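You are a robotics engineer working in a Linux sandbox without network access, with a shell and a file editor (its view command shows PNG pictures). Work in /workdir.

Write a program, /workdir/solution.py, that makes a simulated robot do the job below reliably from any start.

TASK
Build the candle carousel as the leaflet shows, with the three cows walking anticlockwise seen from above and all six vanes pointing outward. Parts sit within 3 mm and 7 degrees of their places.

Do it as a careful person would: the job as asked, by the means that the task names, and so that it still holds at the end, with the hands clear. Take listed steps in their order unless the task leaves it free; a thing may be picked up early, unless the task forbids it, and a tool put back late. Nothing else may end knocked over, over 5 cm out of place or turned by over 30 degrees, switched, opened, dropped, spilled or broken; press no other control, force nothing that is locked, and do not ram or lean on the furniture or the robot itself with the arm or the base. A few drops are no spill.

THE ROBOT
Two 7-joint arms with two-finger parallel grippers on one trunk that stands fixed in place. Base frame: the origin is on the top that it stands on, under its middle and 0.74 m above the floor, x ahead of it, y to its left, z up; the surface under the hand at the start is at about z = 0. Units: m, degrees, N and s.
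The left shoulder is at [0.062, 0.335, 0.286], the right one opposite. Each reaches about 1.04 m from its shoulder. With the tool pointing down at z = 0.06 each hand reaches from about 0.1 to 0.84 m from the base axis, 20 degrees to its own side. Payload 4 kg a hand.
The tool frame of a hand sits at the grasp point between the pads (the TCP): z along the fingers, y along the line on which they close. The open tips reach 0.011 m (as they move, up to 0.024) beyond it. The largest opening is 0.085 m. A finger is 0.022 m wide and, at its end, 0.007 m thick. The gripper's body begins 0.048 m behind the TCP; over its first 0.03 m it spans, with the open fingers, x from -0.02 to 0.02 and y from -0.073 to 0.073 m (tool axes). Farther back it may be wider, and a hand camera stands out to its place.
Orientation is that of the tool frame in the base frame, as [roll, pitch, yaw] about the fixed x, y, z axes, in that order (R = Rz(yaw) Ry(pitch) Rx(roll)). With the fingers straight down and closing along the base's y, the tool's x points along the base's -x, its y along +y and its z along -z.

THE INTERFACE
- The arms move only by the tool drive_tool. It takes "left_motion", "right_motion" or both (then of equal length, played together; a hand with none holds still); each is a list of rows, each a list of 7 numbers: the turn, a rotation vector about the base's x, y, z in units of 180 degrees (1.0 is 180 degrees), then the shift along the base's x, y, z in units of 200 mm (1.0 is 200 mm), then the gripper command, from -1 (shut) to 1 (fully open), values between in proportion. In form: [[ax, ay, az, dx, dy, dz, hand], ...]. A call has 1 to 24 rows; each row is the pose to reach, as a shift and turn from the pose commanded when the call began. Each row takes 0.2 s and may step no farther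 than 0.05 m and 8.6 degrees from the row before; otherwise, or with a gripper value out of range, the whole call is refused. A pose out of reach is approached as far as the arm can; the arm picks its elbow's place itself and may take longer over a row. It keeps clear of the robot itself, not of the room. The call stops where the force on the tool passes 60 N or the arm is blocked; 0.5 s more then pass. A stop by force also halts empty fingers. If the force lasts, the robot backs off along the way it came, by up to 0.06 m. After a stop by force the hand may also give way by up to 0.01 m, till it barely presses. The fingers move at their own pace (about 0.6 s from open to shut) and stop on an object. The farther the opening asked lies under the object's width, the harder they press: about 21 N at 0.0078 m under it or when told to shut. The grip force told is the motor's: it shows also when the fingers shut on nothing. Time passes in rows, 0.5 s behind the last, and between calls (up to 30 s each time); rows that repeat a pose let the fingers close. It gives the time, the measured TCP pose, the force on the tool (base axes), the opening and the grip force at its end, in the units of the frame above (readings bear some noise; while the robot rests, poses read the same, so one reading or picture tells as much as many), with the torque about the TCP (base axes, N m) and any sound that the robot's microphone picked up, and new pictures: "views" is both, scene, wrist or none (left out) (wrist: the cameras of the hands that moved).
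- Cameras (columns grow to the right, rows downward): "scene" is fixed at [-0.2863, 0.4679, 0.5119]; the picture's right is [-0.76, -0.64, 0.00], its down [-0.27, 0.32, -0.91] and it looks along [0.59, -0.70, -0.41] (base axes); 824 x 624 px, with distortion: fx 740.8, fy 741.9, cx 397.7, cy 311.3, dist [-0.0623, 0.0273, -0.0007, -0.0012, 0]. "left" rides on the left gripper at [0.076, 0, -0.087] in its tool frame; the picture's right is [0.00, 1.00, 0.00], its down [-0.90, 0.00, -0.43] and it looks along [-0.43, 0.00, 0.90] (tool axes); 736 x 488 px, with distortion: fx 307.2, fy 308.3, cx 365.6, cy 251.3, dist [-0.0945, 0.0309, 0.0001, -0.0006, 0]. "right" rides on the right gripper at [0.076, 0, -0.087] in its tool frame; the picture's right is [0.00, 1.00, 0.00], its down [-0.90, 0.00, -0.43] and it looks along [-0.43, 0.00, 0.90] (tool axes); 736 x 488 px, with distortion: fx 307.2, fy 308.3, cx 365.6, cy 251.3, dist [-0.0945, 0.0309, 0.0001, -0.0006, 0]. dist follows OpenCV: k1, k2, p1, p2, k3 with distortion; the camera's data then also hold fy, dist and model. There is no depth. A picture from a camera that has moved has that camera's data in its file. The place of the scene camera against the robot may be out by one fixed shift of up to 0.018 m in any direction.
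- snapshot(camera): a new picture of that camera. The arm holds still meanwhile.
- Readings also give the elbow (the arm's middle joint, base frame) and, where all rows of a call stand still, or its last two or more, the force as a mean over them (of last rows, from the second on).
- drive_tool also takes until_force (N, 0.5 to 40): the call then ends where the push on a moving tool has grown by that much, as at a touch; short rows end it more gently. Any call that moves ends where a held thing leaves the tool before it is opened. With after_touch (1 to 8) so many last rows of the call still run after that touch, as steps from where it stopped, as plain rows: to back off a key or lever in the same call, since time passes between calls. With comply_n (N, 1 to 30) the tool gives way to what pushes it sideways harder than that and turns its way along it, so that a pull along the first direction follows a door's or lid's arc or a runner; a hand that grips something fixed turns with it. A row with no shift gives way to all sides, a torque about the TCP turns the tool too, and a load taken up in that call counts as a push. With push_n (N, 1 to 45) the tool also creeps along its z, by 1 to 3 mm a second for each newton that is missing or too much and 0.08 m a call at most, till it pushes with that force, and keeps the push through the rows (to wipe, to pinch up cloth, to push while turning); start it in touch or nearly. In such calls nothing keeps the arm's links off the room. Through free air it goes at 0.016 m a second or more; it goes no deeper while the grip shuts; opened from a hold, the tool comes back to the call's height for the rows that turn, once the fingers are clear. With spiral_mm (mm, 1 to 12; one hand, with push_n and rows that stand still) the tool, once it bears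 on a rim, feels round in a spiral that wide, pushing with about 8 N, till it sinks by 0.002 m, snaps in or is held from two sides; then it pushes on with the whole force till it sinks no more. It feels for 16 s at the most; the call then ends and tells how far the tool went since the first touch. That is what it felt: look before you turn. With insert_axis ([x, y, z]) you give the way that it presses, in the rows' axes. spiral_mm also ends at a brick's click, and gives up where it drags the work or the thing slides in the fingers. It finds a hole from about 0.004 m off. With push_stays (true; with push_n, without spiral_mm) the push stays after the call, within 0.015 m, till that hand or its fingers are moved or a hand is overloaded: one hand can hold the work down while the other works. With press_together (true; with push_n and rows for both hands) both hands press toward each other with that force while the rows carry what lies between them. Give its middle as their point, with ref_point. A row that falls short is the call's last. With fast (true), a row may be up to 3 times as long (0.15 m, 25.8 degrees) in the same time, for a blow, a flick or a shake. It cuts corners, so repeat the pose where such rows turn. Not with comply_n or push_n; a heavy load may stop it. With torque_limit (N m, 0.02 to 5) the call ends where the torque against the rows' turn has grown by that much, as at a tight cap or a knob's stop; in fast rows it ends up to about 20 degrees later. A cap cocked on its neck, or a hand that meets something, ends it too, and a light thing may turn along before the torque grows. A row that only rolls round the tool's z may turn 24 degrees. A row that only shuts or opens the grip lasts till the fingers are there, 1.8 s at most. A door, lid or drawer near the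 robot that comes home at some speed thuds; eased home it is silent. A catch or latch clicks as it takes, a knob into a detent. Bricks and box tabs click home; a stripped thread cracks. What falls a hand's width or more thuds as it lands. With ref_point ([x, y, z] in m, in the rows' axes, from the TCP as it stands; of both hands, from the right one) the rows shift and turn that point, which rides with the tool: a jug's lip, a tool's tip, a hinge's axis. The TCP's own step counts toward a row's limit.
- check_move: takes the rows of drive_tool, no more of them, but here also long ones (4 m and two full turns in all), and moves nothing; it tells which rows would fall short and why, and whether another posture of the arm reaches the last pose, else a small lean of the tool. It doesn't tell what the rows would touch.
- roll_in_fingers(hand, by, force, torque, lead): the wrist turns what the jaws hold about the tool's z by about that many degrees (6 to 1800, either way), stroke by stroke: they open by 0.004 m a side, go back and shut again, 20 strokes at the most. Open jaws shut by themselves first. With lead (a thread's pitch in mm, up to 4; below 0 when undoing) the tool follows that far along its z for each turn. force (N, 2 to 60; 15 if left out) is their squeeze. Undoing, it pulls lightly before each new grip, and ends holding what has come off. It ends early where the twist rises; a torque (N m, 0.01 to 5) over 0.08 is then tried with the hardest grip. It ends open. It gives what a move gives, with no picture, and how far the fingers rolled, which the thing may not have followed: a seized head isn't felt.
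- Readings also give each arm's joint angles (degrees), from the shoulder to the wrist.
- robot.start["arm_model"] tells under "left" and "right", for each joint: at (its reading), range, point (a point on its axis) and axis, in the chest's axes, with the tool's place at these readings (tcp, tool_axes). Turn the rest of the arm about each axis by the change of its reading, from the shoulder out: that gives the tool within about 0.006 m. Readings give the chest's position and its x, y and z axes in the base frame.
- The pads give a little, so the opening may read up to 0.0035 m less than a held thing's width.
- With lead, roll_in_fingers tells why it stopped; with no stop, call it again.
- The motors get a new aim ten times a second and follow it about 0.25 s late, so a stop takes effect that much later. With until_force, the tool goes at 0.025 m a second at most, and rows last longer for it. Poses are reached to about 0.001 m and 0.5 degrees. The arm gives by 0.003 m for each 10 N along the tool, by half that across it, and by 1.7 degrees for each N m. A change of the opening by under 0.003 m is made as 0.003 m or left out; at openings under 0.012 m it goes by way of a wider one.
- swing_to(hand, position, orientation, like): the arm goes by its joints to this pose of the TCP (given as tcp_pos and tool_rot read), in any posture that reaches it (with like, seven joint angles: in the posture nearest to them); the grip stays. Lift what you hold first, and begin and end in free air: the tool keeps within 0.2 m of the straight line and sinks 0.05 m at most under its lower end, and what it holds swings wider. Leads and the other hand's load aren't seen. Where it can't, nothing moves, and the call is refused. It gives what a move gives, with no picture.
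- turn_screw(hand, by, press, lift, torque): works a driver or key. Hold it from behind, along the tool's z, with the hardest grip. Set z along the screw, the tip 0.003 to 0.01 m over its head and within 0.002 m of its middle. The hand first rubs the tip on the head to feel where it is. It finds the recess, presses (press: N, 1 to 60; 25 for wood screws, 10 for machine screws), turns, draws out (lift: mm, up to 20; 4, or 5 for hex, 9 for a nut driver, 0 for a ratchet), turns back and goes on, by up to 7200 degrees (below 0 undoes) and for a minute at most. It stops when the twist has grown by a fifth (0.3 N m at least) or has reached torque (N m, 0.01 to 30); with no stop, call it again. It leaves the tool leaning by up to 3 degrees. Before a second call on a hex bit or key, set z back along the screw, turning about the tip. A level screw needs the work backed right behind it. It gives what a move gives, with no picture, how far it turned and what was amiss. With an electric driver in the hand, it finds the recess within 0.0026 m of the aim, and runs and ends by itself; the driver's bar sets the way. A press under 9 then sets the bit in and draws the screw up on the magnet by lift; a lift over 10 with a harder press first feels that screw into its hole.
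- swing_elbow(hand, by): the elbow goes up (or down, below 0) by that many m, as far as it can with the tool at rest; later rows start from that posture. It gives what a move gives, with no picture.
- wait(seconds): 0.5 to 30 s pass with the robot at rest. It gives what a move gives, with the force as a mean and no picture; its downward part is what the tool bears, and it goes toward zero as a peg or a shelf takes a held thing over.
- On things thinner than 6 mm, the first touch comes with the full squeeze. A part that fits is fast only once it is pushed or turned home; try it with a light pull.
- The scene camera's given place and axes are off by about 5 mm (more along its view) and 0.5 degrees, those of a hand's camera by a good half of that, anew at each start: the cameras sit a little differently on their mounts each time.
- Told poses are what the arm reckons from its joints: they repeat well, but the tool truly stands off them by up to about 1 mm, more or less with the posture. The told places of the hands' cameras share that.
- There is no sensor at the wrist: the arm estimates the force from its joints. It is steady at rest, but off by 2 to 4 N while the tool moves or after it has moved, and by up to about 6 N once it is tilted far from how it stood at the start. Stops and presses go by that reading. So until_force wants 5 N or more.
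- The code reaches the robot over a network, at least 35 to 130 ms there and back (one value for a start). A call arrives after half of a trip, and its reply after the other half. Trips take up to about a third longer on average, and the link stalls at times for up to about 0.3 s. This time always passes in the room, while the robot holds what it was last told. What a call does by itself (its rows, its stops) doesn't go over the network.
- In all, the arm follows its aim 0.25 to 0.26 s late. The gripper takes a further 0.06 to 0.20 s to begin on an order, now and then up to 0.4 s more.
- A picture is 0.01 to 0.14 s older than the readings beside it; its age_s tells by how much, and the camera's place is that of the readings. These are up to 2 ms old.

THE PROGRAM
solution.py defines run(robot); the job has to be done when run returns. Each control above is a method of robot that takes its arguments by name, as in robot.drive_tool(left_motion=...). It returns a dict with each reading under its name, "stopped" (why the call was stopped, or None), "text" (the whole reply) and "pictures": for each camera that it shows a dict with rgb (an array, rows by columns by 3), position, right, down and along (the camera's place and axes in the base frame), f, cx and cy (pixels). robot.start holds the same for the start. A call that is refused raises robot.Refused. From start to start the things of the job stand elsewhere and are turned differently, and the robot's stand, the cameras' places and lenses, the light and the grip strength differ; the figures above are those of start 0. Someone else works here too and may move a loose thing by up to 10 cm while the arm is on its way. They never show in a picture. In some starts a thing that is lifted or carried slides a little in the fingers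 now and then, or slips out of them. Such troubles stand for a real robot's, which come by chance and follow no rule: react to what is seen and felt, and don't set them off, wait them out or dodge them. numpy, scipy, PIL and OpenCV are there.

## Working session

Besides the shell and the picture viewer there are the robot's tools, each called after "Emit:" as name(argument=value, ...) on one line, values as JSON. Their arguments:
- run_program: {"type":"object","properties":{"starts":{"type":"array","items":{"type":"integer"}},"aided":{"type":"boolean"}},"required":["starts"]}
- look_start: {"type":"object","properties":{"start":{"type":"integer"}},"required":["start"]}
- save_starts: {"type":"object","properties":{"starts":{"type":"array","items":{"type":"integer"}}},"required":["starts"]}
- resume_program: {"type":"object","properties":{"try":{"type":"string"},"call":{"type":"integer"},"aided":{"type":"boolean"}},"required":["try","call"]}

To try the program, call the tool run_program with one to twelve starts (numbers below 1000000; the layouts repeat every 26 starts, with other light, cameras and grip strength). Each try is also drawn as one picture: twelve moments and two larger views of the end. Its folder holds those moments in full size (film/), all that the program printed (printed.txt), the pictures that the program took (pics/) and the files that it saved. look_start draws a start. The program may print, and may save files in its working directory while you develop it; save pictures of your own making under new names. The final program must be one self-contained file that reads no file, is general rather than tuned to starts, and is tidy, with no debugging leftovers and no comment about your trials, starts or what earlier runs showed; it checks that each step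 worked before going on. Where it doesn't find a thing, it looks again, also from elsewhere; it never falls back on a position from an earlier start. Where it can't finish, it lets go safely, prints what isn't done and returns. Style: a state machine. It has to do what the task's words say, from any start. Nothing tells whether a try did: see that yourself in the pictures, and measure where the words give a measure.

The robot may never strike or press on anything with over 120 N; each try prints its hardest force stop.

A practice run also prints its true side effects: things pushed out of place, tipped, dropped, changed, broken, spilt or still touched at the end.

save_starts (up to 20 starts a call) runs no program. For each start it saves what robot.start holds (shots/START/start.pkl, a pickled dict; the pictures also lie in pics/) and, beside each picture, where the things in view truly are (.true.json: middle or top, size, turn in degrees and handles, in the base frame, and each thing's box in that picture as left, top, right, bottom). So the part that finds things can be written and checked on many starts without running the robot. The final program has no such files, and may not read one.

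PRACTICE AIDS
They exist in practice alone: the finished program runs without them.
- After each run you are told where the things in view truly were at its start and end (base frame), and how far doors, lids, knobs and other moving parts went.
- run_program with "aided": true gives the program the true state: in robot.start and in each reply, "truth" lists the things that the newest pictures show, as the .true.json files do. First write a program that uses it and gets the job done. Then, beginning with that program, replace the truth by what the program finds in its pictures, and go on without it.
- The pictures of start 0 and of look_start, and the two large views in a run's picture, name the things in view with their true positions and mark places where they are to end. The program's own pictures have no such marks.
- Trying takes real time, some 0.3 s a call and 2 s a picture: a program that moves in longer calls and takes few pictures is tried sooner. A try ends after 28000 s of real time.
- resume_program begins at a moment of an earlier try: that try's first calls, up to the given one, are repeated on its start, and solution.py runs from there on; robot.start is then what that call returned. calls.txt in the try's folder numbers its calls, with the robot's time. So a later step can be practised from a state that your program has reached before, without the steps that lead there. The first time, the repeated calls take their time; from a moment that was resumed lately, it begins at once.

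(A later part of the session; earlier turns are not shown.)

```bash
cd /workdir && cat src/h_arm.py src/i_scene.py src/j_grasps.py
```

```text
# ------------------------------------------------------------------ one arm

class Trouble(Exception):
    """A step did not go as planned."""


SWIVELS = np.arange(-75, 76, 15)
JOINT_COST = np.array([1.0, 1.0, 0.7, 0.7, 0.4, 0.5, 0.25])


class Arm:
    """Postures, routes and moves of one arm, kept clear of the solids it is given."""

    def __init__(self, link, side):
        self.link, self.side = link, side
        start = link.reading
        chest = pose(np.array(start["chest axes"]).T, start["chest position"])
        self.kin = Kinematics(start["arm_model"][side], chest)
        p, axes = self.kin.points, self.kin.axes
        self.column = rod(p[0] * [1, 1, 0], p[1], 0.055) + rod(p[1] - 0.01 * Z, p[1], 0.075)
        self.limbs = join([rod(p[1] + 0.05 * Z, p[3], 0.056),
                           rod(p[3] - 0.028 * axes[3], p[3] + 0.028 * axes[3], 0.056),
                           rod(p[3], p[5], 0.049),
                           rod(p[5] - 0.025 * axes[5], p[5] + 0.025 * axes[5], 0.046),
                           rod(p[5], p[5] + 0.07 * Z, 0.052)])
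        self.limb_links = [1, 2, 3, 4, 5]
        self.aim = self.tool
        self.opening = OPEN
        self.load = Solids()
        self.random = np.random.default_rng(0)

    def read(self, name):
        return np.array(self.link.reading[f"{self.side}_{name}"], float)

    @property
    def tool(self):
        return pose(Rotation.from_euler("xyz", self.read("tool_rot"), degrees=True).as_matrix(), self.read("tcp_pos"))

    @property
    def joints(self):
        return np.radians(self.read("joint angles"))

    @property
    def width(self):
        return float(self.read("gripper_width"))

    def hand(self):
        return hand_solids(max(self.width, self.opening)) + self.load

    def solids(self, q=None, hand=None):
        """The whole arm in a posture, as an obstacle for the other one."""
        links, tools = self.kin.forward((self.joints if q is None else q)[None])
        limbs = Solids(links[0, self.limb_links] @ self.limbs.poses, self.limbs.halves, self.limbs.radii)
        return self.column + limbs + (self.hand() if hand is None else hand).at(tools[0])

    def limb_gaps(self, q, world, cap=0.05):
        """Clearance of the links from the world, and of the hand from its own shoulder."""
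        links, tools = self.kin.forward(q)
        gaps = gaps_of(links[:, self.limb_links] @ self.limbs.poses, self.limbs, world, cap)
        gaps = np.minimum(gaps, clearance(PALM, tools, self.column, cap))
        upper_arm = np.linalg.inv(links[:, 1]) @ tools
        return np.minimum(gaps, clearance(PALM, upper_arm, self.limbs.only([0]), cap))

    def postures(self, target, world, near=None):
        """Postures that reach a pose with the links clear, and their costs, the best first."""
        q = self.kin.guesses(target, SWIVELS)
        q = q[self.kin.room(q) > 0.08]
        if len(q):
            q, reached = self.kin.solve(target, q, 3)
            q = q[reached & (self.kin.room(q) > 0.12)]
        if not len(q):
            return q, np.zeros(0)
        gaps = self.limb_gaps(q, world)
        elbow = self.kin.shoulder[2] + self.kin.upper * np.cos(q[:, 1])
        cost = (0.25 * np.abs(q - (self.joints if near is None else near)) @ JOINT_COST
                + 30 * (0.05 - gaps) + 4 * np.maximum(0.45 - self.kin.room(q), 0)
                + 4 * np.maximum(0.58 - elbow, 0) + 3 * np.maximum(0.35 - np.abs(q[:, 5]), 0)
                + 3 * np.maximum(0.4 - q[:, 3], 0) + 0.6 * (q[:, 1] < 0))
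        order = [i for i in np.argsort(cost) if gaps[i] > 0.015]
        return q[order], cost[order]

    def follow(self, q, targets, world):
        """The posture after straight moves through these poses, or None if a limit or solid is in the way."""
        here, trace = self.kin.tool_at(q), [q]
        for target in targets:
            distance, angle = difference(here, target)
            count = math.ceil(max(distance / 0.04, angle / 12, 1e-3))
            for k in range(1, count + 1):
                q, reached = self.kin.solve(between(here, target, k / count), q[None], 3)
                q = q[0]
                if not reached[0] or self.kin.room(q) < 0.07:
                    return None
                trace.append(q)
            here = target
        return q if self.limb_gaps(np.array(trace), world).min() > 0.012 else None

    def gaps_along(self, q, world, hand):
        tools = self.kin.forward(q)[1]
        return np.minimum(self.limb_gaps(q, world, 0.03), clearance(hand, tools, world + self.column, 0.03))

    def route(self, goal, world):
        """Postures to pass on a free way to the goal posture, or None."""
        start, hand = self.joints, self.hand()
        ends = np.array([start, goal])
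        end_gaps = self.gaps_along(ends, world, hand)

        def free(a, b):
            q = np.linspace(a, b, int(np.abs(b - a).max() / 0.035) + 2)
            away = np.abs(q[:, None] - ends).max(2)
            wanted = np.minimum(0.025, (np.minimum(end_gaps, 0.02) - 0.004 + 0.05 * away).min(1))
            return all((self.gaps_along(q[k::4], world, hand) > wanted[k::4]).all() for k in (2, 0, 1, 3) if k < len(q))

        if free(start, goal):
            return [goal]
        trees = [[(start, None)], [(goal, None)]]
        for tree in trees:
            root = tree[0][0]
            for rise in (0.06, 0.12, 0.2):
                q, reached = self.kin.solve(shift(rise * Z) @ self.kin.tool_at(root), root[None], 6)
                if reached[0] and self.kin.room(q[0]) > 0.05 and free(tree[-1][0], q[0]):
                    tree.append((q[0], tree[-1]))
        for attempt in range(500):
            grow, other = trees[attempt % 2], trees[1 - attempt % 2]
            if attempt > 1:
                wish = start + self.random.random() * (goal - start) + self.random.normal(0, 0.7, 7)
                wish = np.clip(wish, *(self.kin.limits + [0.1, -0.1]).T)
                node = min(grow, key=lambda n: np.abs(n[0] - wish) @ JOINT_COST)
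                step = node[0] + (wish - node[0]) * min(1, 0.7 / np.abs(wish - node[0]).max())
                if not free(node[0], step):
                    continue
                grow.append((step, node))
            meeting = min(other[-1:] if attempt < 2 else other, key=lambda n: np.abs(n[0] - grow[-1][0]) @ JOINT_COST)
            if free(grow[-1][0], meeting[0]):
                path = self.branch(grow[-1])[::-1] + self.branch(meeting)
                return self.shortened(path[::-1] if attempt % 2 else path, free)
        return None

    @staticmethod
    def branch(node):
        return [node[0]] + (Arm.branch(node[1]) if node[1] else [])

    @staticmethod
    def shortened(path, free):
        kept, i = [], 0
        while i < len(path) - 1:
            i = next(j for j in range(len(path) - 1, i, -1) if j == i + 1 or free(path[i], path[j]))
            kept.append(path[i])
        return kept

    def swing(self, q):
        """Go straight in joint space, in as many pieces as keep the tool near a straight line."""
        tools = self.kin.forward(np.linspace(self.joints, q, 9))[1][:, :3, 3]
        if (norm(tools - np.linspace(tools[0], tools[-1], 9)).max() > 0.12
                or tools[:, 2].min() < min(tools[0, 2], tools[-1, 2]) - 0.03):
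            self.swing((self.joints + q) / 2)
            return self.swing(q)
        target = self.kin.tool_at(q)
        self.link.call("swing_to", hand=self.side, position=target[:3, 3].tolist(), like=np.degrees(q).tolist(),
                       orientation=Rotation.from_matrix(target[:3, :3]).as_euler("xyz", degrees=True).tolist())
        self.aim = target
        if self.link.reading["stopped"] or difference(self.tool, target)[0] > 0.01:
            self.aim = self.tool
            raise Trouble(f"the {self.side} arm was stopped on its way")

    def travel(self, goal, world):
        path = self.route(goal, world)
        if path is None:
            raise Trouble(f"the {self.side} arm has no free way")
        for q in path:
            self.swing(q)

    def drive(self, targets, **options):
        """One call that passes these poses, one to a row; tells why it stopped, if it did."""
        grip = 2 * self.opening / OPEN - 1
        rows = [[*(rotation_vector(t @ inverse(self.aim)) / np.pi).tolist(),
                 *((t[:3, 3] - self.aim[:3, 3]) / 0.2).tolist(), grip] for t in targets]
        stopped = self.link.call("drive_tool", **{self.side + "_motion": rows}, **options)["stopped"]
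        self.aim = targets[-1]
        if stopped or difference(self.tool, self.aim)[0] > 0.004:
            self.aim = self.tool
        return stopped

    def slide(self, target, pace=0.025, **options):
        """Move the tool straight to a pose, so many metres to a row."""
        start = self.aim
        distance, angle = difference(start, target)
        count = math.ceil(max(distance / pace, angle / 6, 1e-3))
        rows = [between(start, target, k / count) for k in range(1, count + 1)]
        for i in range(0, count, 24):
            stopped = self.drive(rows[i:i + 24], **options)
            if stopped:
                return stopped
        return None

    def set_fingers(self, opening):
        self.opening = float(np.clip(opening, 0, OPEN))
        self.drive([self.aim] * 2)


class Link:
    """The robot's interface, with the newest readings kept."""

    def __init__(self, robot):
        self.robot, self.reading = robot, dict(robot.start)

    def call(self, name, **arguments):
        try:
            reply = getattr(self.robot, name)(**arguments)
        except self.robot.Refused as refusal:
            raise Trouble(f"{name} was refused: {refusal}") from None
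        self.reading.update(reply)
        return reply


# ------------------------------------------------------------------ the leaflet's steps, and what is known of the work top

class Seat:
    """Where a part belongs on the part that carries it, and how far it slides in to get there."""

    def __init__(self, kind, parent, offset, depth):
        self.kind, self.parent, self.offset, self.depth = kind, parent, offset, depth * MM


PLATTER_HEIGHT, HUB_HEIGHT = 22, 130
STEPS = ([Seat(PLATTER, BASE, upright(PLATTER_HEIGHT * MM * Z, 30), 12)],
         [Seat(COW, PLATTER, turn(Z, a) @ upright(MM * np.array([SLOT_RADIUS, 0, PLATTER_TOP]), 90), 9) for a in (0, 120, 240)],
         [Seat(PILLAR, BASE, shift(MM * np.array([r, 0, BASE_TOP])), 11) for r in (SOCKET_RADIUS, -SOCKET_RADIUS)],
         [Seat(CANDLE, BASE, shift(MM * np.array([0, r, BASE_TOP])), 12) for r in (SOCKET_RADIUS, -SOCKET_RADIUS)],
         [Seat(CROSSBAR, BASE, shift((BASE_TOP + PILLAR_SHOULDER) * MM * Z), 32)],
         [Seat(HUB, PLATTER, upright(HUB_HEIGHT * MM * Z, -30), 12)],
         [Seat(VANE, HUB, turn(Z, a) @ shift(MM * np.array([VANE_RADIUS, 0, HUB_TOP])), 8.6) for a in range(0, 360, 60)])
PARTS = {step[0].kind: len(step) for step in STEPS}
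FURNITURE = (RACK, CANDLE_TRAY, PILLAR_TRAY, STAND, FRAME)


class Scene:
    def __init__(self):
        self.things, self.built, self.wall = [], {}, -0.44

    def of(self, kind):
        return [thing for thing in self.things if thing.kind is kind]

    def others(self, *without):
        return [thing for thing in self.things if thing not in without]

    def loose(self):
        return [thing for thing in self.things if thing.kind in PARTS and thing not in self.built.values()]

    def open_seats(self):
        """The empty seats of the first step that is not done."""
        return next(filter(None, ([seat for seat in step if seat not in self.built] for step in STEPS)), [])

    def parent(self, seat):
        return self.of(seat.parent)[0]

    def goal(self, seat):
        return self.parent(seat).place @ seat.offset

    def carry_along(self, thing, old_place):
        """A thing has been found moved: so has all that is built on it."""
        for seat, child in self.built.items():
            if seat.parent is thing.kind:
                before, child.place = child.place, thing.place @ inverse(old_place) @ child.place
                self.carry_along(child, before)

    def solids(self, *without):
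        back = min([thing.place[0, 3] for thing in self.of(LEAFLET)] + [0.51]) + 0.165
        room = [TABLE, TRUNK, block((-1, self.wall - 0.2, 0), (1, self.wall, 2)), block((back, -1, 0), (1, 1, 2))]
        return join(room + [thing.solids() for thing in self.others(*without)])


# ------------------------------------------------------------------ ways to hold a part

STAND_OFF = 0.05
ROUND = range(0, 360, 15)


def patch(x, y, z):
    """Points spread over a face or line; each coordinate is a number or a range in millimetres."""
    spans = [np.linspace(*span, 5) if np.ndim(span) else [span] for span in (x, y, z)]
    return MM * np.array(list(itertools.product(*spans)), float)


def pinch(one, other, closing, back, pitches=ROUND, turns=(0,), final=False, cost=0.0, depths=(-2, 0.5, 3, 6, 10), sides=(-9, -5, 0, 5, 9)):
    """Grasps in which the pads close along an axis on two faces. The hand stands toward back, pitched about
    that axis; the point between the faces lies so many millimetres deep and aside on the pads."""
    middle, width = (one.mean(0) + other.mean(0)) / 2, round(abs((one.mean(0) - other.mean(0)) @ closing), 4)
    tip, grasps = tip_reach(width), []
    for pitch, sign, depth, side in itertools.product(pitches, (1, -1), depths, sides):
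        z = -apply(turn(closing, pitch), back)
        tool = frame(z, sign * np.cross(closing, z), middle) @ shift((side * MM, 0, depth * MM - tip))
        held = min(np.minimum(tip - seen[:, 2], 0.011 - np.abs(seen[:, 0])).max() for seen in (apply(inverse(tool), face) for face in (one, other)))
        if held > 2.4 * MM:
            grasps += [(turn(Z, degrees) @ tool, width, cost + 200 * max(0.007 - held, 0) + 0.03 * abs(side), final) for degrees in turns]
    return grasps


def across(axis, half, x, y, z):
    """Two faces that lie so far to either side of a patch."""
    return patch(x, y, z) + half * MM * axis, patch(x, y, z) - half * MM * axis, axis


HALF, SLOPES = range(0, 180, 15), (-135, -120, -90, -60, -45, 45, 60, 90, 120, 135)
FAMILIES = {
    PLATTER: [pinch(*across(Y, 4, 0, 0, (106, 130)), Z, [0], HALF, True, 0, [18], [0]),
              pinch(*across(Y, 4, 0, 0, (90, 120)), Z, [-60, -40, -20, 20, 40, 60], HALF[::2], True, 0.5, [5, 12], [0]),
              pinch(*across(Y, 4, 0, 0, (40, 60)), Z, [-90, -60, 60, 90], HALF[::2], False, 1, [8], [0])],
    COW: [pinch(patch(23.4, (-4, 4), 22.7), patch(-18.7, (-4, 4), (19, 24)), X, Z, final=True),
          pinch(*across(Y, 6, (-14, 6), 0, (15, 25)), Z, final=True, cost=0.2, depths=(3, 8, 12), sides=(-5, 0, 5)),
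          pinch(patch(14.2, (-5, 5), 1.4), patch(-20.8, (-5, 5), 1.4), X, Z, cost=0.6, sides=(-7, 0, 7)),
          pinch(*across(Y, 6.9, (-14, 8), 0, 1.4), -Z, range(-60, 61, 15), cost=0.8, depths=(3, 6), sides=[0]),
          pinch(patch((-5, 5), (-2, 2), 28), patch((-5, 5), (-2, 2), -9), Z, Y, cost=0.8, depths=(3, 6), sides=[0])],
    PILLAR: [pinch(*across(Y, 9, 0, 0, (98, 112)), Z, range(-20, 21, 10), HALF, True, 0, [10], [0]),
             pinch(*across(Y, 7, 0, 0, (45, 70)), Z, SLOPES, HALF[::2], True, 0.5, (0.5, 4, 8), (-5, 0, 5))],
    CANDLE: [pinch(*across(Y, 7, 0, 0, (28, 48)), Z, range(-30, 31, 15), HALF, True, 0, [12], [0]),
             pinch(*across(Y, 7, 0, 0, (22, 46)), Z, SLOPES, HALF[::2], True, 0.5, (0.5, 4, 8), (-5, 0, 5))],
    CROSSBAR: [pinch(*across(Y, 12, (x - 9, x + 9), 0, (2, 10)), Z, final=True, cost=abs(x) / 60, depths=(0.5, 3.5), sides=[0])
               for x in (-40, -20, 0, 20, 40)]
    + [pinch(*across(Z, 6, (x - 9, x + 9), (-9, 9), 6), Y, cost=1, depths=(-2, 6), sides=[0]) for x in (-30, 30)],
    HUB: [pinch(*across(X, 27, 0, (-9, 9), (3, 22)), Z, turns=(0, 60, 120), final=True, depths=(-2, 2, 7), sides=(-5, 0, 5)),
          pinch(*across(Z, 12.5, (-20, 20), (-20, 20), 12.5), X, ROUND[::2], cost=1, depths=(-10, 0), sides=[0])],
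    VANE: [pinch(*across(Y, 4.8, (-3, 19), 0, (1.5, 11)), Z, final=True, depths=(0.5, 3, 5), sides=(-6, -3, 0, 3, 6)),
           pinch(apply(BLADE, patch(71.8, (-9, 9), 0)), patch(-4.9, (-3.5, 3.5), (2, 11)), X, Z, cost=0.3),
           pinch(patch((-2, 2), (-2, 2), 12.4), patch((-2, 2), (-2, 2), -8.6), Z, Y, cost=0.6, depths=(2, 4), sides=(-5, 0, 5)),
           pinch(*across(Z, 6.2, (8, 24), (-4, 4), 6.2), Y, cost=0.6, depths=(0.5, 3), sides=(-2, 0)),
           pinch(*across(X, 3, 0, (-2, 2), (-7.5, -2)), Z, cost=1, depths=(0.5, 3), sides=(-8, -4, 0, 4, 8)),
           pinch(*(apply(BLADE, patch((46, 64), (-12, 12), z)) for z in (1, -1)), BLADE[:3, 2], BLADE[:3, 1],
                 cost=0.8, depths=(-6, 0, 6), sides=[0])]}


class Grasps:
    """Ways to hold a part: tool poses in its frame, the widths held and opened to, and which can build it in."""

    def __init__(self, *columns):
        self.columns = self.tools, self.widths, self.openings, self.costs, self.final = [np.asarray(column) for column in columns]

    def __getitem__(self, chosen):
        return Grasps(*(column[np.atleast_1d(chosen)] for column in self.columns))

    def __len__(self):
        return len(self.costs)

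    def gaps(self, place, world, openings, steps):
        """The least gap of the hand to the world, at these steps along the tool."""
        gaps = np.full(len(self), 0.012)
        for opening, step in itertools.product(np.unique(openings), steps):
            which = np.flatnonzero((openings == opening) & (gaps > -0.002))
            gaps[which] = np.minimum(gaps[which], clearance(hand_solids(opening), place @ self.tools[which] @ shift(step * Z), world, 0.012))
        return gaps

    def room(self, place, world):
        """The least gap of the hand while it comes, shuts and lifts, or the other way round."""
        return np.min([self.gaps(place, world, self.openings, [0, -0.02, -STAND_OFF]), self.gaps(place, world, self.widths, [0]),
                       self.gaps(shift(0.025 * Z) @ place, world, self.widths, [0])], 0)

    def strain(self, place, world, most_lean=70):
        """What speaks against holding a part so at a place: nearness to other things, and lean."""
        lean = np.degrees(np.arccos(np.clip(-(place @ self.tools)[:, 2, 2], -1, 1)))
        strain, good = np.full(len(self), np.inf), lean < most_lean
        gaps = self[good].room(place, world)
        strain[good] = np.where(gaps > 0.8 * MM, 0.002 / np.maximum(gaps, 0.5 * MM) + (lean[good] / 50) ** 2, np.inf)
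        return strain

    def passing(self, takers):
        """What speaks against passing the part from each of these grasps to each of the takers."""
        strain = np.full((len(self), len(takers)), np.inf)
        for i, (tool, opening) in enumerate(zip(self.tools, self.openings)):
            apart = np.degrees(np.arccos(np.clip(takers.tools[:, :3, 2] @ tool[:3, 2], -1, 1)))
            good = np.flatnonzero(apart > 65)
            giver = join([hand_solids(self.widths[i]), hand_solids(opening), finger_solids(opening).at(shift(-0.02 * Z))]).at(tool)
            gaps = np.minimum(takers[good].gaps(np.eye(4), giver, takers.openings[good], [0, -0.02, -STAND_OFF]),
                              takers[good].gaps(np.eye(4), giver, takers.widths[good], [0]))
            strain[i, good] = np.where(gaps > 3.5 * MM, 0.008 / np.maximum(gaps, MM) + ((apart[good] - 100) / 80) ** 2, np.inf)
        return strain


@functools.cache
def grasps_of(kind):
    grasps = Grasps(*zip(*[(tool, width, min(width + 2 * spare, OPEN), cost + extra, final)
                           for family in FAMILIES[kind] for tool, width, cost, final in family
                           for spare, extra in ((0.007, 0), (0.003, 0.5)) if not extra or width < 0.075]))
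    return grasps[(grasps.gaps(np.eye(4), kind.solids, grasps.widths + 1.7 * MM, [0]) > 0)
                  & (grasps.gaps(np.eye(4), kind.solids, grasps.openings, [0.003, -0.015, -0.03]) > MM)]


@functools.cache
def firm_grasps(kind):
    """The firmest grasp from each direction, for taking a part from the other hand, and the strain between them."""
    grasps = grasps_of(kind)
    grasps = grasps[np.argsort(grasps.costs, kind="stable")]
    ways = np.column_stack([grasps.tools[:, :3, 1:3].reshape(-1, 6).round(2), 10 * grasps.widths]) + 0.0
    grasps = grasps[np.unique(ways, axis=0, return_index=True)[1]]
    return grasps, grasps.passing(grasps)


def same_places(kind):
    """The turns of a part that leave it the same."""
    count = kind.symmetry or 12
    middle = {PILLAR: PILLAR_SHOULDER / 2, CROSSBAR: 6}.get(kind)
    flips = [np.eye(4)] + ([about(middle * MM * Z, turn(X, 180))] if middle else [])
    return [turn(Z, 360 * k / count) @ flip for flip in flips for k in range(count)]
```

```bash
cd /workdir && for f in lib.py build.py t_find.py fake.py x_survey.py label2.py draw.py crop.py; do echo "### $f"; cat dev/$f; done
```

```text
### lib.py
import glob,json,pickle,sys,time,os
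_src=''.join(open(f).read() for f in sorted(glob.glob('/workdir/src/*.py')))
open('/workdir/tmp/_all.py','w').write(_src)
exec(compile(_src,'/workdir/tmp/_all.py','exec'))
np.set_printoptions(precision=4,suppress=True,linewidth=200)
def load_start(s): return pickle.load(open(f'/workdir/shots/{s%26}/start.pkl','rb'))
def load_pic(path):
    d=json.load(open(path[:-4]+'.json')); d['rgb']=cv2.imread(path)[:,:,::-1].copy(); return d
def pic_pose(d): return frame(d['along'],np.array(d['right']),d['position'])
def proj(d,pts):
    c=apply(inverse(pic_pose(d)),pts); x,y=c[:,0]/c[:,2],c[:,1]/c[:,2]; r=x*x+y*y; k=d['dist']
    g=1+k[0]*r+k[1]*r*r
    return np.stack([d['f']*(x*g+2*k[2]*x*y+k[3]*(r+2*x*x))+d['cx'],d['fy']*(y*g+k[2]*(r+2*y*y)+2*k[3]*x*y)+d['cy']],1),c[:,2]
def ray(d,uv):
    K=np.array([[d['f'],0,d['cx']],[0,d['fy'],d['cy']],[0,0,1]]); n=cv2.undistortPoints(np.array([[uv]],float),K,np.array(d['dist'],float))[0,0]
    T=pic_pose(d); return T[:3,3],unit(T[:3,:3]@[n[0],n[1],1])
def triang(obs):
    A=np.zeros((3,3));b=np.zeros(3)
    for d,uv in obs:
        o,r=ray(d,uv); M=np.eye(3)-np.outer(r,r); A+=M; b+=M@o
    return np.linalg.solve(A,b)
def onplane(d,uv,z=0):
    o,r=ray(d,uv); return o+r*(z-o[2])/r[2]
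def survey_pics(s):
    return [load_pic(f) for f in sorted(glob.glob(f'/workdir/runs/00[678]_start{s}/pics/*.png')) if '000_' not in f]
def survey_files(s):
    return [f for f in sorted(glob.glob(f'/workdir/runs/00[678]_start{s}/pics/*.png')) if '000_' not in f]
def truth(s):
    return json.load(open(f'/workdir/shots/{s%26}/pics/000_scene.true.json'))['things']
### build.py
import glob,sys
src=''.join(open(f).read() for f in sorted(glob.glob('/workdir/src/*.py')))
for f in sys.argv[1:]: src+='\n\n'+open(f).read()
open('/workdir/solution.py','w').write(src); compile(src,'solution.py','exec')
### t_find.py
exec(open('/workdir/dev/label2.py').read())
def cmp(th,s):
    c=[t for t in truth(s) if t['name'].split()[-1]==th.kind.name]
    m=apply(th.place,{'platter':(0,0,.063),'pillar':(0,0,.0575),'candle':(0,0,.021)}.get(th.kind.name,th.shape.middle))
    if not c: return (f'{th.kind.name[:5]}(c{th.cover:.2f} s{th.support:.2f})' if th.support<.42 else '')
    t=min(c,key=lambda t:norm(np.array(t['centre'])-m));per=360/th.kind.symmetry if th.kind.symmetry else .01
    d=norm(np.array(t['centre'])-m)*1000;ti=angle_between(th.place[:3,2],Z)-t['tilt'];y=wrapped(heading(th.place[:3,0])-t['yaw']-30*(th.kind is PLATTER),per)
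    if d<2.5 and abs(ti)<4 and abs(y)<4 and merit(th)>.12: return ''
    if d>30 and th.kind is VANE and merit(th)>.12: return '.'
    return f"{th.kind.name[:3]}({d:.1f} t{ti:.0f} y{y:.0f} c{th.cover:.2f} s{th.support:.2f})"
def stock(vs):
    for stages in (CALIBRATION,CALIBRATION[1:]):
        first=[]
        for k in (BASE,RACK,CANDLE_TRAY): first.append(find_flat(k,vs,first))
        calibrate(first,vs,first,stages)
    kn=find_leaflets(vs)
    for k in (BASE,RACK,PANE_RACK,CANDLE_TRAY,PILLAR_TRAY): kn.append(find_flat(k,vs,kn))
    for k,n in((PLATTER,1),(PILLAR,2),(CANDLE,2),(CROSSBAR,1),(FRAME,1),(STAND,1),(HUB,1),(COW,3),(VANE,6)):
        for i in range(n):
            th=find_flat(k,vs,kn) if k in (CROSSBAR,FRAME,STAND) else find_loose(k,vs,kn)
            if th is None: print('  none',k.name);continue
            kn.append(th)
    for i,th in enumerate(kn):
        if th.kind in (COW,VANE) and merit(th)<.3:
            o=kn[:i]+kn[i+1:];kn[i]=max(th,recognise(th.kind,anyhow(th.kind,th.middle,.008),nearest_views(vs,th.middle,6),o,6000),key=merit)
    good=[t for t in kn[2:] if t.support>.6];calibrate(good,vs,kn,FINE[:1])
    return kn
if __name__=='__main__':
  for s in map(int,sys.argv[1:]):
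    vs=views_of(s);t=time.time();kn=stock(vs);w=find_wall(vs)
    print(s,f'{time.time()-t:.0f}s pane {kn[4].place[1,3]-w:.3f}',' '.join(filter(None,[cmp(t,s) for t in kn[2:]])),flush=True)
    pickle.dump(dict(wall=w,things=[(t.kind.name,t.place) for t in kn],lens=[vs[0].lens.offset,vs[-1].lens.offset]),open(f'/workdir/tmp/stock{s}.pkl','wb'))
### fake.py
# kinematic stand-in for the robot, to catch errors before a try
class FakeRobot:
    class Refused(Exception): pass
    def __init__(s,n):
        s.start=load_start(n); s.start['truth']=json.load(open(f'/workdir/shots/{n%26}/pics/000_scene.true.json'))['things']
        s.K={h:Kinematics(s.start['arm_model'][h],shift(s.start['chest position'])) for h in('left','right')}
        s.q={h:np.radians(s.start[h+'_joint angles']) for h in s.K}; s.n=0; s.w={h:.085 for h in s.K}
    def reply(s):
        o={'stopped':None,'text':'','clock':0,'pictures':{}}; s.n+=1
        for h in s.K:
            T=s.K[h].tool_at(s.q[h]); o[h+'_tcp_pos']=T[:3,3]; o[h+'_tool_rot']=Rotation.from_matrix(T[:3,:3]).as_euler('xyz',degrees=True); o[h+'_joint angles']=np.degrees(s.q[h]); o[h+'_gripper_width']=s.w[h]
        return o
    def swing_to(s,hand,position,orientation,like): s.q[hand]=np.radians(like); return s.reply()
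    def drive_tool(s,**k):
        for h in s.K:
            if h+'_motion' in k:
                T0=s.K[h].tool_at(s.q[h])
                for r in k[h+'_motion']:
                    T=pose(Rotation.from_rotvec(np.array(r[:3])*np.pi).as_matrix()@T0[:3,:3],T0[:3,3]+.2*np.array(r[3:6])); s.q[h]=s.K[h].solve(T,s.q[h][None])[0][0]; s.w[h]=(r[6]+1)*.0425
        return s.reply()
    def snapshot(s,camera):
        o=s.reply(); d=dict(s.start['pictures'][camera])
        if camera!='scene':
            T=s.K[camera].tool_at(s.q[camera])@CAMERA; d.update(position=T[:3,3],right=T[:3,0],down=T[:3,1],along=T[:3,2])
        o['pictures']={camera:d}; return o
### x_survey.py
import time
np.set_printoptions(precision=3,suppress=True,linewidth=200)
SURVEY={'right':[(.30,-.31,15,15),(.28,-.12,-15,15),(.33,-.20,-90,25),(.21,-.18,-90,20),(.28,-.08,180,24),(.30,-.28,180,24)],
        'left':[(.31,.20,15,15),(.30,.0,10,15),(.33,.04,90,20),(.20,.06,90,20),(.29,.18,180,24),(.30,.03,180,25)]}
PARK={'left':(-25,-5,0,95,0,90),'right':(4,-18,0,80,0,100)}
def run(robot):
    link=Link(robot); arms={s:Arm(link,s) for s in('left','right')}
    W=join([TABLE,TRUNK,block((-1,-1,0),(1,-.445,2)),block((.68,-1,0),(1,1,2)),block((.0,-1,0),(.6,1,.18)),
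       block((0,-1,0),(.1,1,.33)).at(shift((.45,0,0))@turn(Y,35))])
    def world(h): return W+arms['left' if h=='right' else 'right'].solids().grown(.02)
    def go(h,q):
        a=arms[h];t=link.reading['clock'];q0=a.joints;a.travel(q,world(h));log.append((round(np.degrees(np.abs(q-q0).max())),round(link.reading['clock']-t,1)))
    def park(h): go(h,np.r_[np.radians(PARK[h]),np.clip(arms[h].joints[6],-2.8,2.8)])
    t=time.time();log=[]
    park('right')
    for h in('left','right'):
        todo=[shift((x,y,.35))@frame(-Z,-level(yaw))@turn(Y,-lean)@turn(Z,90)@inverse(CAMERA) for x,y,yaw,lean in SURVEY[h]]
        while todo:
            o=[arms[h].postures(T,world(h)) for T in todo]
            c=[(x[1][0]+.3*np.abs(x[0][0]-arms[h].joints).max()) if len(x[0]) else 99 for x in o];i=int(np.argmin(c))
            if c[i]==99: print('no posture',h,todo[i][:3,3]);break
            go(h,o[i][0][0]);todo.pop(i)
            link.call('snapshot',camera=h)
        if h=='left': park(h)
    print('real',round(time.time()-t),log)
### label2.py
exec(open('/workdir/dev/label.py').read())
def views_of(s):
    L={};vs=[]
    for f in survey_files(s):
        d=load_pic(f);side=f.split('_')[-1][:-4]
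        if side not in L: L[side]=Lens(d)
        vs.append(View(L[side],d,(finger_solids(.085).grown(.002)+PALM.only([1])).at(pic_pose(d)@inverse(CAMERA))))
    for l in L.values(): l.table_tone=table_tone([v for v in vs if v.lens is l])
    return vs
### draw.py
exec(open('/workdir/dev/crop.py').read())
_L={}
def mkview(d,side=None,width=.085,lens=None):
    if lens is None:
        k=(round(d['f'],3),round(d['cx'],3),side); lens=_L.setdefault(k,None) or Lens(d); _L[k]=lens
    tool=pic_pose(d)@inverse(CAMERA)
    return View(lens,d,finger_solids(width).grown(.003).at(tool))
def overlay(v,things,c,half,N=480,gamma=.75,edges=True,img=None):
    """crop round c with the visible edge points of things [(shape,pose)]"""
    (u,),(z,)=v.project(np.array([c])); r=half*v.lens.focal/max(z,.03); k=N/2/r
    M=np.array([[k,0,N/2-k*u[0]],[0,k,N/2-k*u[1]]]); im=cv2.warpAffine((v.rgb if img is None else img)[:,:,::-1],M,(N,N),flags=cv2.INTER_CUBIC)
    im=(255*(im/255.)**gamma).astype(np.uint8)
    for i,(s,T) in enumerate(things if edges else []):
        e=Edges(v,s,T,things[:i]+things[i+1:],2,1.5); t,w=e.match(np.zeros(len(e.points)),.6)
        for p,ww in zip(e.pixels,w):
            q=np.rint(8*(M[:,:2]@p+M[:,2])).astype(int); cv2.circle(im,tuple(q.tolist()),8,(0,255,0) if ww>.5 else (255,80,255),-1,cv2.LINE_AA,3)
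    return im
### crop.py
exec(open('/workdir/dev/lib.py').read())
def upview(d,c,half,N=560,gamma=.8):
    """virtual pinhole view centred on c with z up; returns image and its camera"""
    o=np.array(d['position']);a=unit(np.array(c)-o); up=Z if abs(a[2])<.97 else X
    T=frame(a,np.cross(a,up),o); f=N/2/(half/norm(np.array(c)-o))
    v=dict(position=o,along=T[:3,2],right=T[:3,0],down=T[:3,1],f=f,fy=f,cx=N/2,cy=N/2,dist=[0]*5)
    u,w=np.meshgrid(np.arange(N),np.arange(N));P=apply(T,np.stack([(u-N/2)/f,(w-N/2)/f,u*0+1],-1).reshape(-1,3))
    uv,_=proj(d,P);im=cv2.remap(d['rgb'][:,:,::-1].copy(),uv[:,0].reshape(N,N).astype('f4'),uv[:,1].reshape(N,N).astype('f4'),cv2.INTER_CUBIC)
    return (255*(im/255.)**gamma).astype(np.uint8),v
def grid(ims,cols,out='/workdir/tmp/m.png'):
    ims=list(ims)
    while len(ims)%cols: ims.append(ims[0]*0)
    cv2.imwrite(out,np.vstack([np.hstack(ims[i:i+cols]) for i in range(0,len(ims),cols)]))
def R5(n): return load_pic(glob.glob(f'/workdir/runs/005_start2/pics/{n:03d}_*.png')[0])
```

View /workdir/start0/pics/000_scene.png

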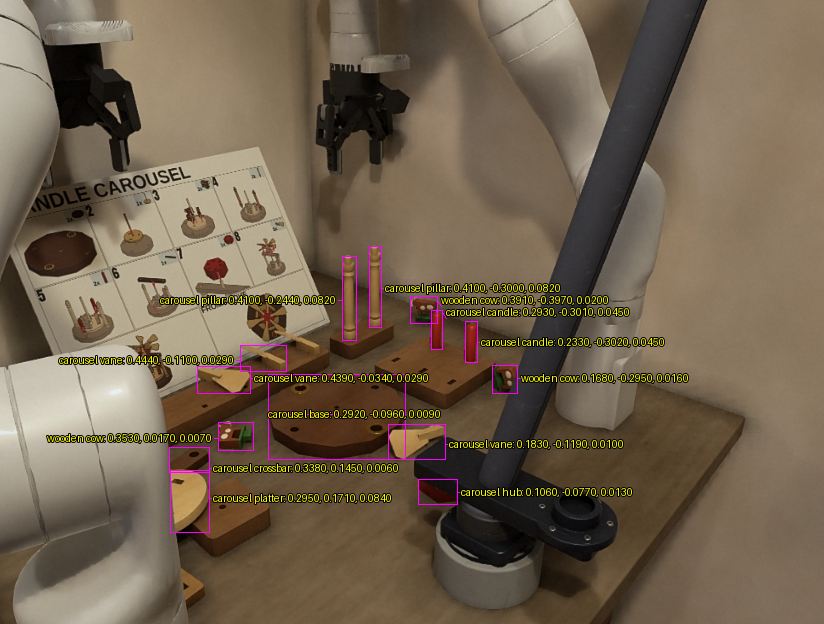

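View /workdir/tmp/lay0.png

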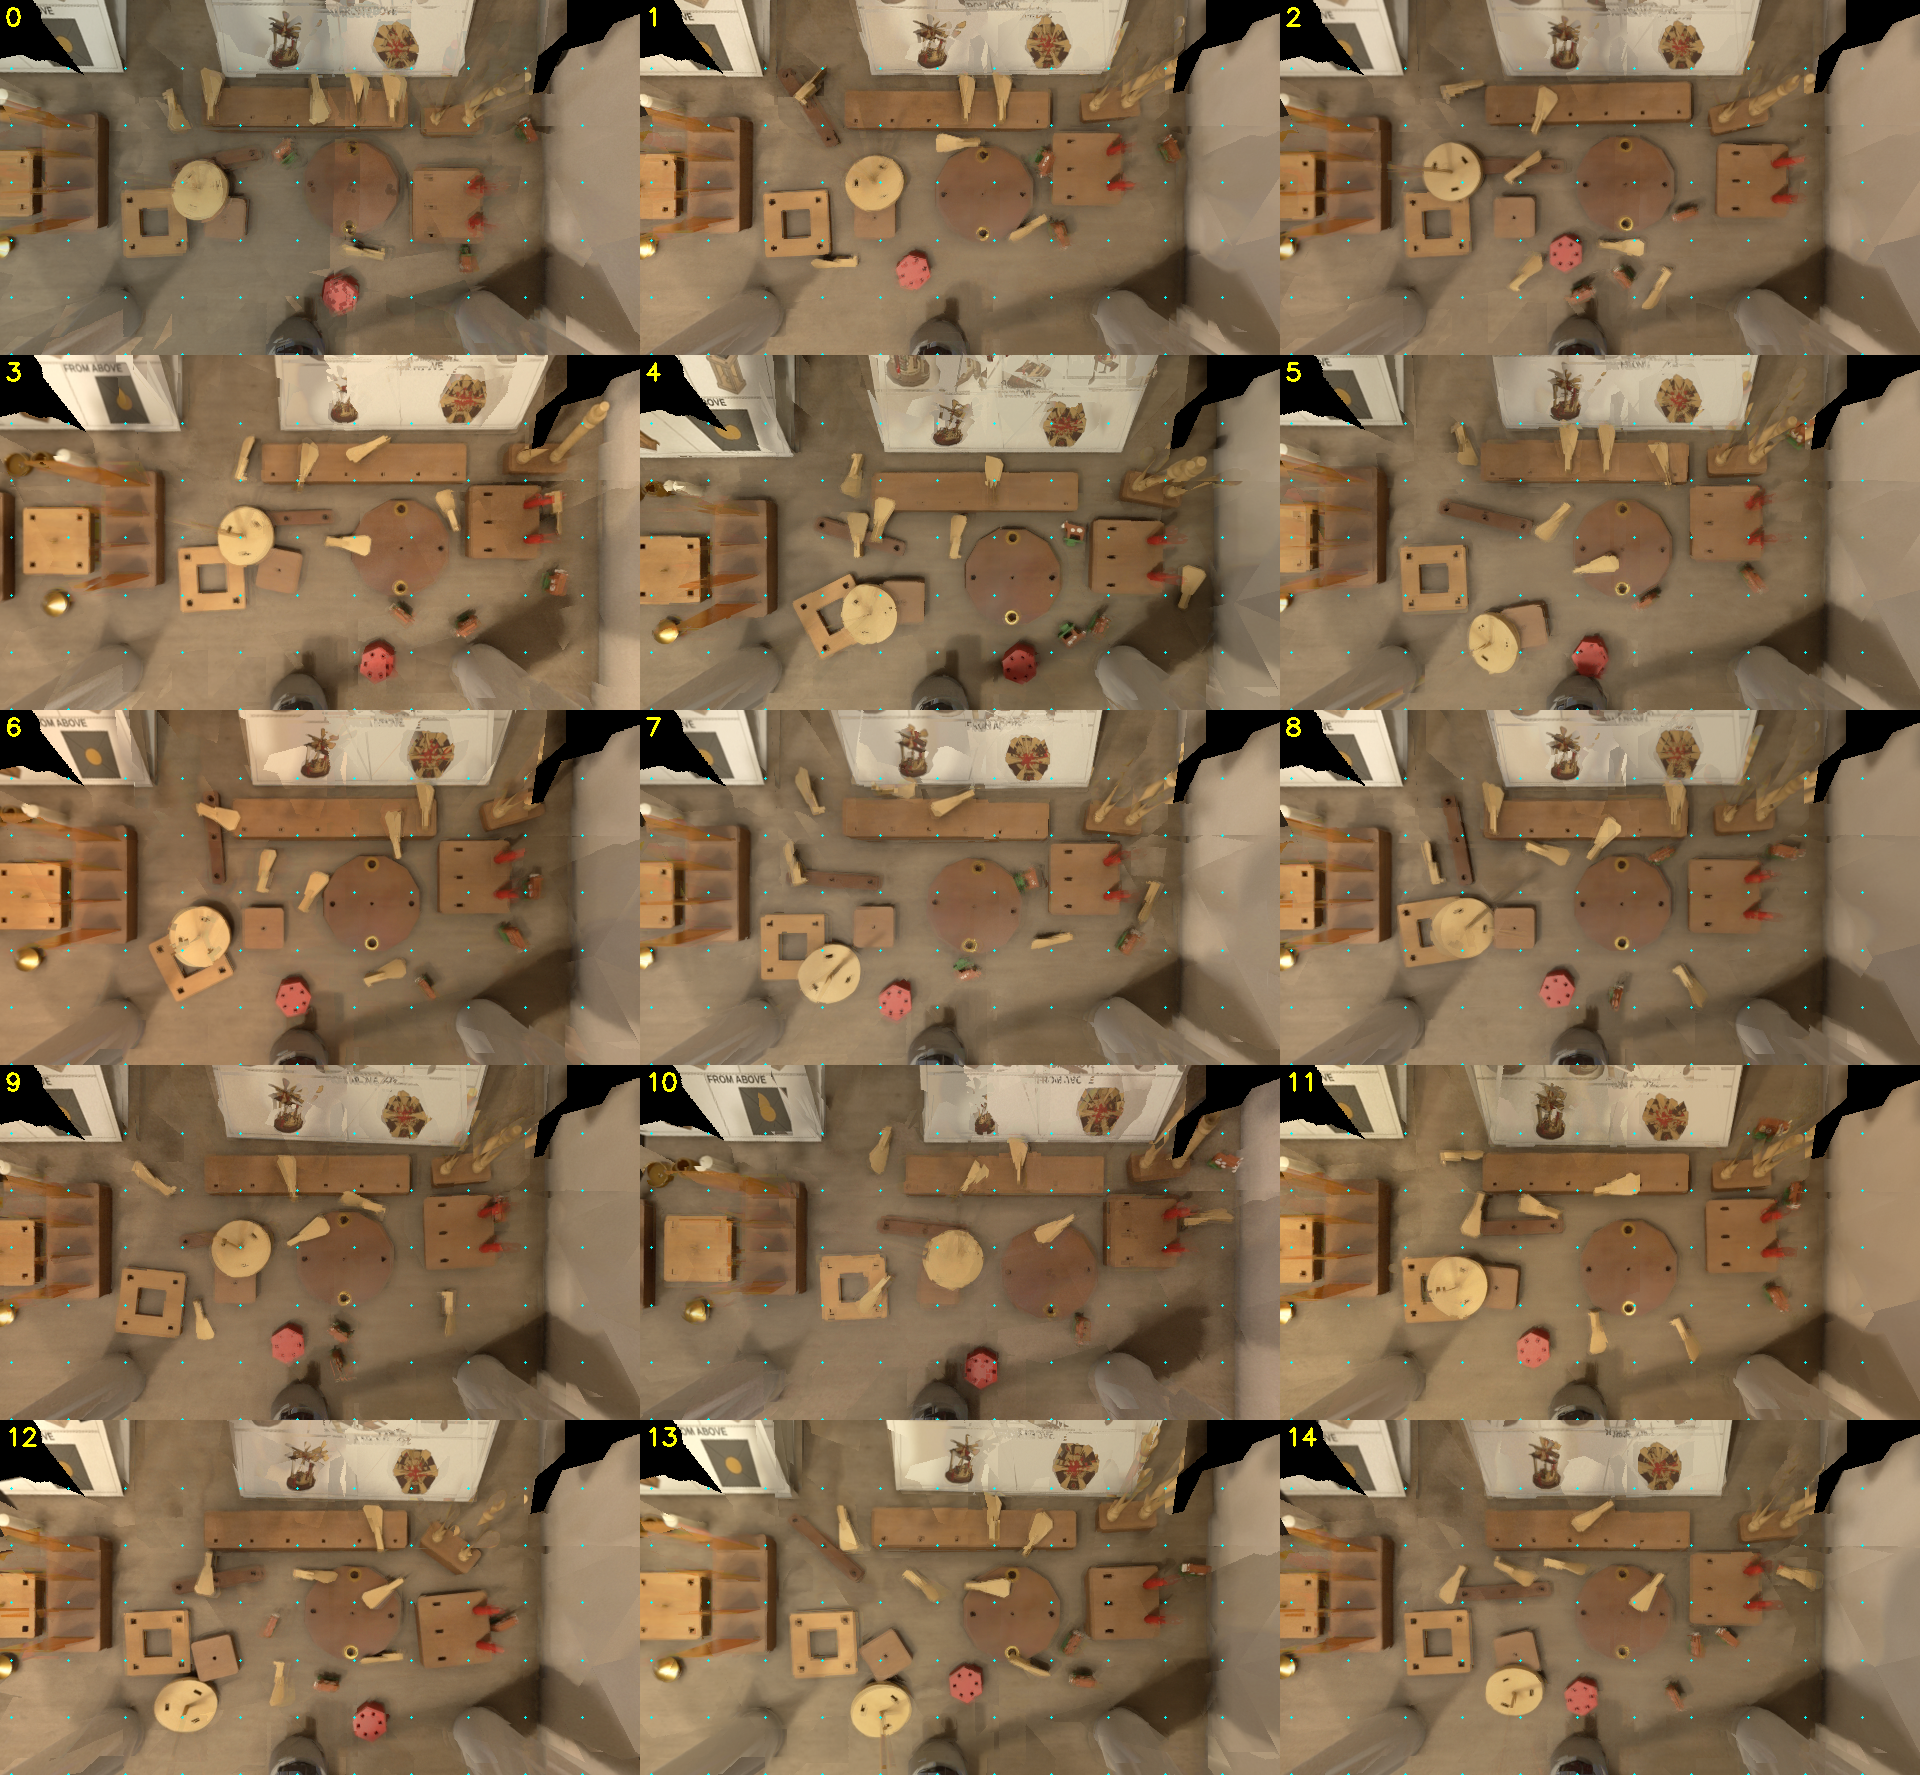

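```bash
cd /workdir && cat dev/label.py | head -30; python3 - <<'E'
import json
for s in (0,1):
    t=json.load(open(f'/workdir/shots/{s}/pics/000_scene.true.json'))
    print({k:v for k,v in t.items() if k!='things'})
    for x in t['things']: print({k:v for k,v in x.items() if k not in('box',)})
E
```

```text
exec(open('/workdir/dev/draw.py').read())
LONG=((16,7),(12,5),(8,4),(6,3),(4,2),(3,1.2),(2,.7),(2,.5),(2,.5))
def sviews(s):
    _L.clear();return [mkview(load_pic(f),f.split('_')[-1][:-4]) for f in survey_files(s)]
def truth_things(s):
    o=[]
    for t in truth(s):
        n=t['name'].split()[-1];c=np.array(t['centre']);y=t['yaw']
        if n=='base':o.append(Thing(BASE,upright((*c[:2],0),y)))
        if n=='hub':o.append(Thing(HUB,upright((*c[:2],0),y)))
        if n=='crossbar' and t['tilt']<2:o.append(Thing(CROSSBAR,upright((*c[:2],0),y)))
        if n=='pillar':o.append(Thing(PILLAR,upright((*c[:2],.024),y)))
        if n=='candle':o.append(Thing(CANDLE,upright((*c[:2],.024),y)))
        if n=='cow' and t['tilt']<2:o.append(Thing(COW,upright(c,y)@shift(-COW.shape.middle)))
        if n=='vane' and t['tilt']<2:o.append(Thing(VANE,upright(c,y)@shift(-VANE.shape.middle)))
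        if n=='vane' and t['tilt']==75:o.append(Thing(VANE,upright(c,y)@turn(Y,-5.2)@turn(X,-75)@shift(-VANE.shape.middle)))
    return o
KINDS={k.name:k for k in list(globals().values()) if isinstance(k,Kind)}
def boot(s):
    b=pickle.load(open('/workdir/tmp/boot.pkl','rb'))[s];vs=sviews(s)
    for k,l in _L.items(): l.offset=b['lens'][k[2]]
    return vs,[Thing(KINDS[n],T) for n,T,q in b['things']]
{'time_s': 0.0}
{'name': 'carousel base', 'centre': [0.292, -0.096, 0.009], 'size': [0.166, 0.166, 0.018], 'yaw': -92.0, 'tilt': 0, 'foot_top_z': [0.0, 0.018]}
{'name': 'carousel platter', 'centre': [0.295, 0.171, 0.084], 'size': [0.099, 0.099, 0.158], 'yaw': -106.0, 'tilt': 10, 'foot_top_z': [-0.006, 0.174]}
{'name': 'wooden cow', 'centre': [0.391, -0.397, 0.02], 'size': [0.044, 0.014, 0.04], 'yaw': 27.0, 'tilt': 0, 'foot_top_z': [0.0, 0.04]}
{'name': 'wooden cow', 'centre': [0.168, -0.295, 0.016], 'size': [0.044, 0.014, 0.04], 'yaw': -176.0, 'tilt': 67, 'foot_top_z': [-0.012, 0.044]}
{'name': 'wooden cow', 'centre': [0.353, 0.017, 0.007], 'size': [0.044, 0.014, 0.04], 'yaw': -49.0, 'tilt': 92, 'foot_top_z': [-0.001, 0.014]}
{'name': 'carousel pillar', 'centre': [0.41, -0.244, 0.082], 'size': [0.018, 0.018, 0.137], 'yaw': -90.0, 'tilt': 0, 'foot_top_z': [0.013, 0.15]}
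{'name': 'carousel candle', 'centre': [0.233, -0.302, 0.045], 'size': [0.014, 0.014, 0.066], 'yaw': -90.0, 'tilt': 0, 'foot_top_z': [0.012, 0.078]}
{'name': 'carousel pillar', 'centre': [0.41, -0.3, 0.082], 'size': [0.018, 0.018, 0.137], 'yaw': -90.0, 'tilt': 0, 'foot_top_z': [0.013, 0.15]}
{'name': 'carousel candle', 'centre': [0.293, -0.301, 0.045], 'size': [0.014, 0.014, 0.066], 'yaw': -90.0, 'tilt': 0, 'foot_top_z': [0.012, 0.078]}
{'name': 'carousel crossbar', 'centre': [0.338, 0.145, 0.006], 'size': [0.164, 0.024, 0.012], 'yaw': -80.0, 'tilt': 0, 'foot_top_z': [0.0, 0.012]}
{'name': 'carousel hub', 'centre': [0.106, -0.077, 0.013], 'size': [0.054, 0.062, 0.025], 'yaw': -100.0, 'tilt': 0, 'foot_top_z': [0.0, 0.025]}
{'name': 'carousel vane', 'centre': [0.444, 0.142, 0.029], 'size': [0.077, 0.033, 0.029], 'yaw': 0.0, 'tilt': 0, 'foot_top_z': [0.015, 0.044]}
{'name': 'carousel vane', 'centre': [0.426, 0.218, 0.01], 'size': [0.077, 0.033, 0.029], 'yaw': -169.0, 'tilt': 75, 'foot_top_z': [-0.013, 0.033]}
{'name': 'carousel vane', 'centre': [0.439, -0.034, 0.029], 'size': [0.077, 0.033, 0.029], 'yaw': -169.0, 'tilt': 0, 'foot_top_z': [0.015, 0.044]}
{'name': 'carousel vane', 'centre': [0.183, -0.119, 0.01], 'size': [0.077, 0.033, 0.029], 'yaw': 76.0, 'tilt': 75, 'foot_top_z': [-0.013, 0.033]}
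{'name': 'carousel vane', 'centre': [0.444, -0.11, 0.029], 'size': [0.077, 0.033, 0.029], 'yaw': 0.0, 'tilt': 0, 'foot_top_z': [0.015, 0.044]}
{'time_s': 0.0}
{'name': 'carousel base', 'centre': [0.282, -0.08, 0.009], 'size': [0.166, 0.166, 0.018], 'yaw': -90.0, 'tilt': 0, 'foot_top_z': [0.0, 0.018]}
{'name': 'carousel platter', 'centre': [0.32, 0.11, 0.077], 'size': [0.099, 0.099, 0.158], 'yaw': -58.0, 'tilt': 18, 'foot_top_z': [-0.02, 0.173]}
{'name': 'wooden cow', 'centre': [0.338, -0.182, 0.016], 'size': [0.044, 0.014, 0.04], 'yaw': 161.0, 'tilt': 50, 'foot_top_z': [-0.009, 0.041]}
{'name': 'wooden cow', 'centre': [0.211, -0.211, 0.02], 'size': [0.044, 0.014, 0.04], 'yaw': -163.0, 'tilt': 0, 'foot_top_z': [0.0, 0.04]}
{'name': 'wooden cow', 'centre': [0.36, -0.401, 0.02], 'size': [0.044, 0.014, 0.04], 'yaw': 25.0, 'tilt': 0, 'foot_top_z': [0.0, 0.04]}
{'name': 'carousel pillar', 'centre': [0.436, -0.27, 0.082], 'size': [0.018, 0.018, 0.137], 'yaw': -85.0, 'tilt': 0, 'foot_top_z': [0.013, 0.15]}
{'name': 'carousel candle', 'centre': [0.297, -0.298, 0.045], 'size': [0.014, 0.014, 0.066], 'yaw': -90.0, 'tilt': 0, 'foot_top_z': [0.012, 0.078]}
{'name': 'carousel pillar', 'centre': [0.442, -0.326, 0.082], 'size': [0.018, 0.018, 0.137], 'yaw': -85.0, 'tilt': 0, 'foot_top_z': [0.013, 0.15]}
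{'name': 'carousel candle', 'centre': [0.357, -0.298, 0.045], 'size': [0.014, 0.014, 0.066], 'yaw': -90.0, 'tilt': 0, 'foot_top_z': [0.012, 0.078]}
{'name': 'carousel crossbar', 'centre': [0.439, 0.231, 0.006], 'size': [0.164, 0.024, 0.012], 'yaw': 32.0, 'tilt': 0, 'foot_top_z': [0.0, 0.012]}
{'name': 'carousel hub', 'centre': [0.146, 0.043, 0.013], 'size': [0.054, 0.062, 0.025], 'yaw': -74.0, 'tilt': 0, 'foot_top_z': [0.0, 0.025]}
{'name': 'carousel vane', 'centre': [0.476, 0.22, 0.017], 'size': [0.077, 0.033, 0.029], 'yaw': -43.0, 'tilt': 90, 'foot_top_z': [0.0, 0.034]}
{'name': 'carousel vane', 'centre': [0.377, -0.036, 0.007], 'size': [0.077, 0.033, 0.029], 'yaw': 88.0, 'tilt': 48, 'foot_top_z': [-0.019, 0.034]}
{'name': 'carousel vane', 'centre': [0.16, 0.182, 0.01], 'size': [0.077, 0.033, 0.029], 'yaw': 87.0, 'tilt': 75, 'foot_top_z': [-0.013, 0.033]}
{'name': 'carousel vane', 'centre': [0.443, -0.047, 0.029], 'size': [0.077, 0.033, 0.029], 'yaw': 0.0, 'tilt': 0, 'foot_top_z': [0.015, 0.044]}
{'name': 'carousel vane', 'centre': [0.443, -0.11, 0.029], 'size': [0.077, 0.033, 0.029], 'yaw': 0.0, 'tilt': 0, 'foot_top_z': [0.015, 0.044]}
```

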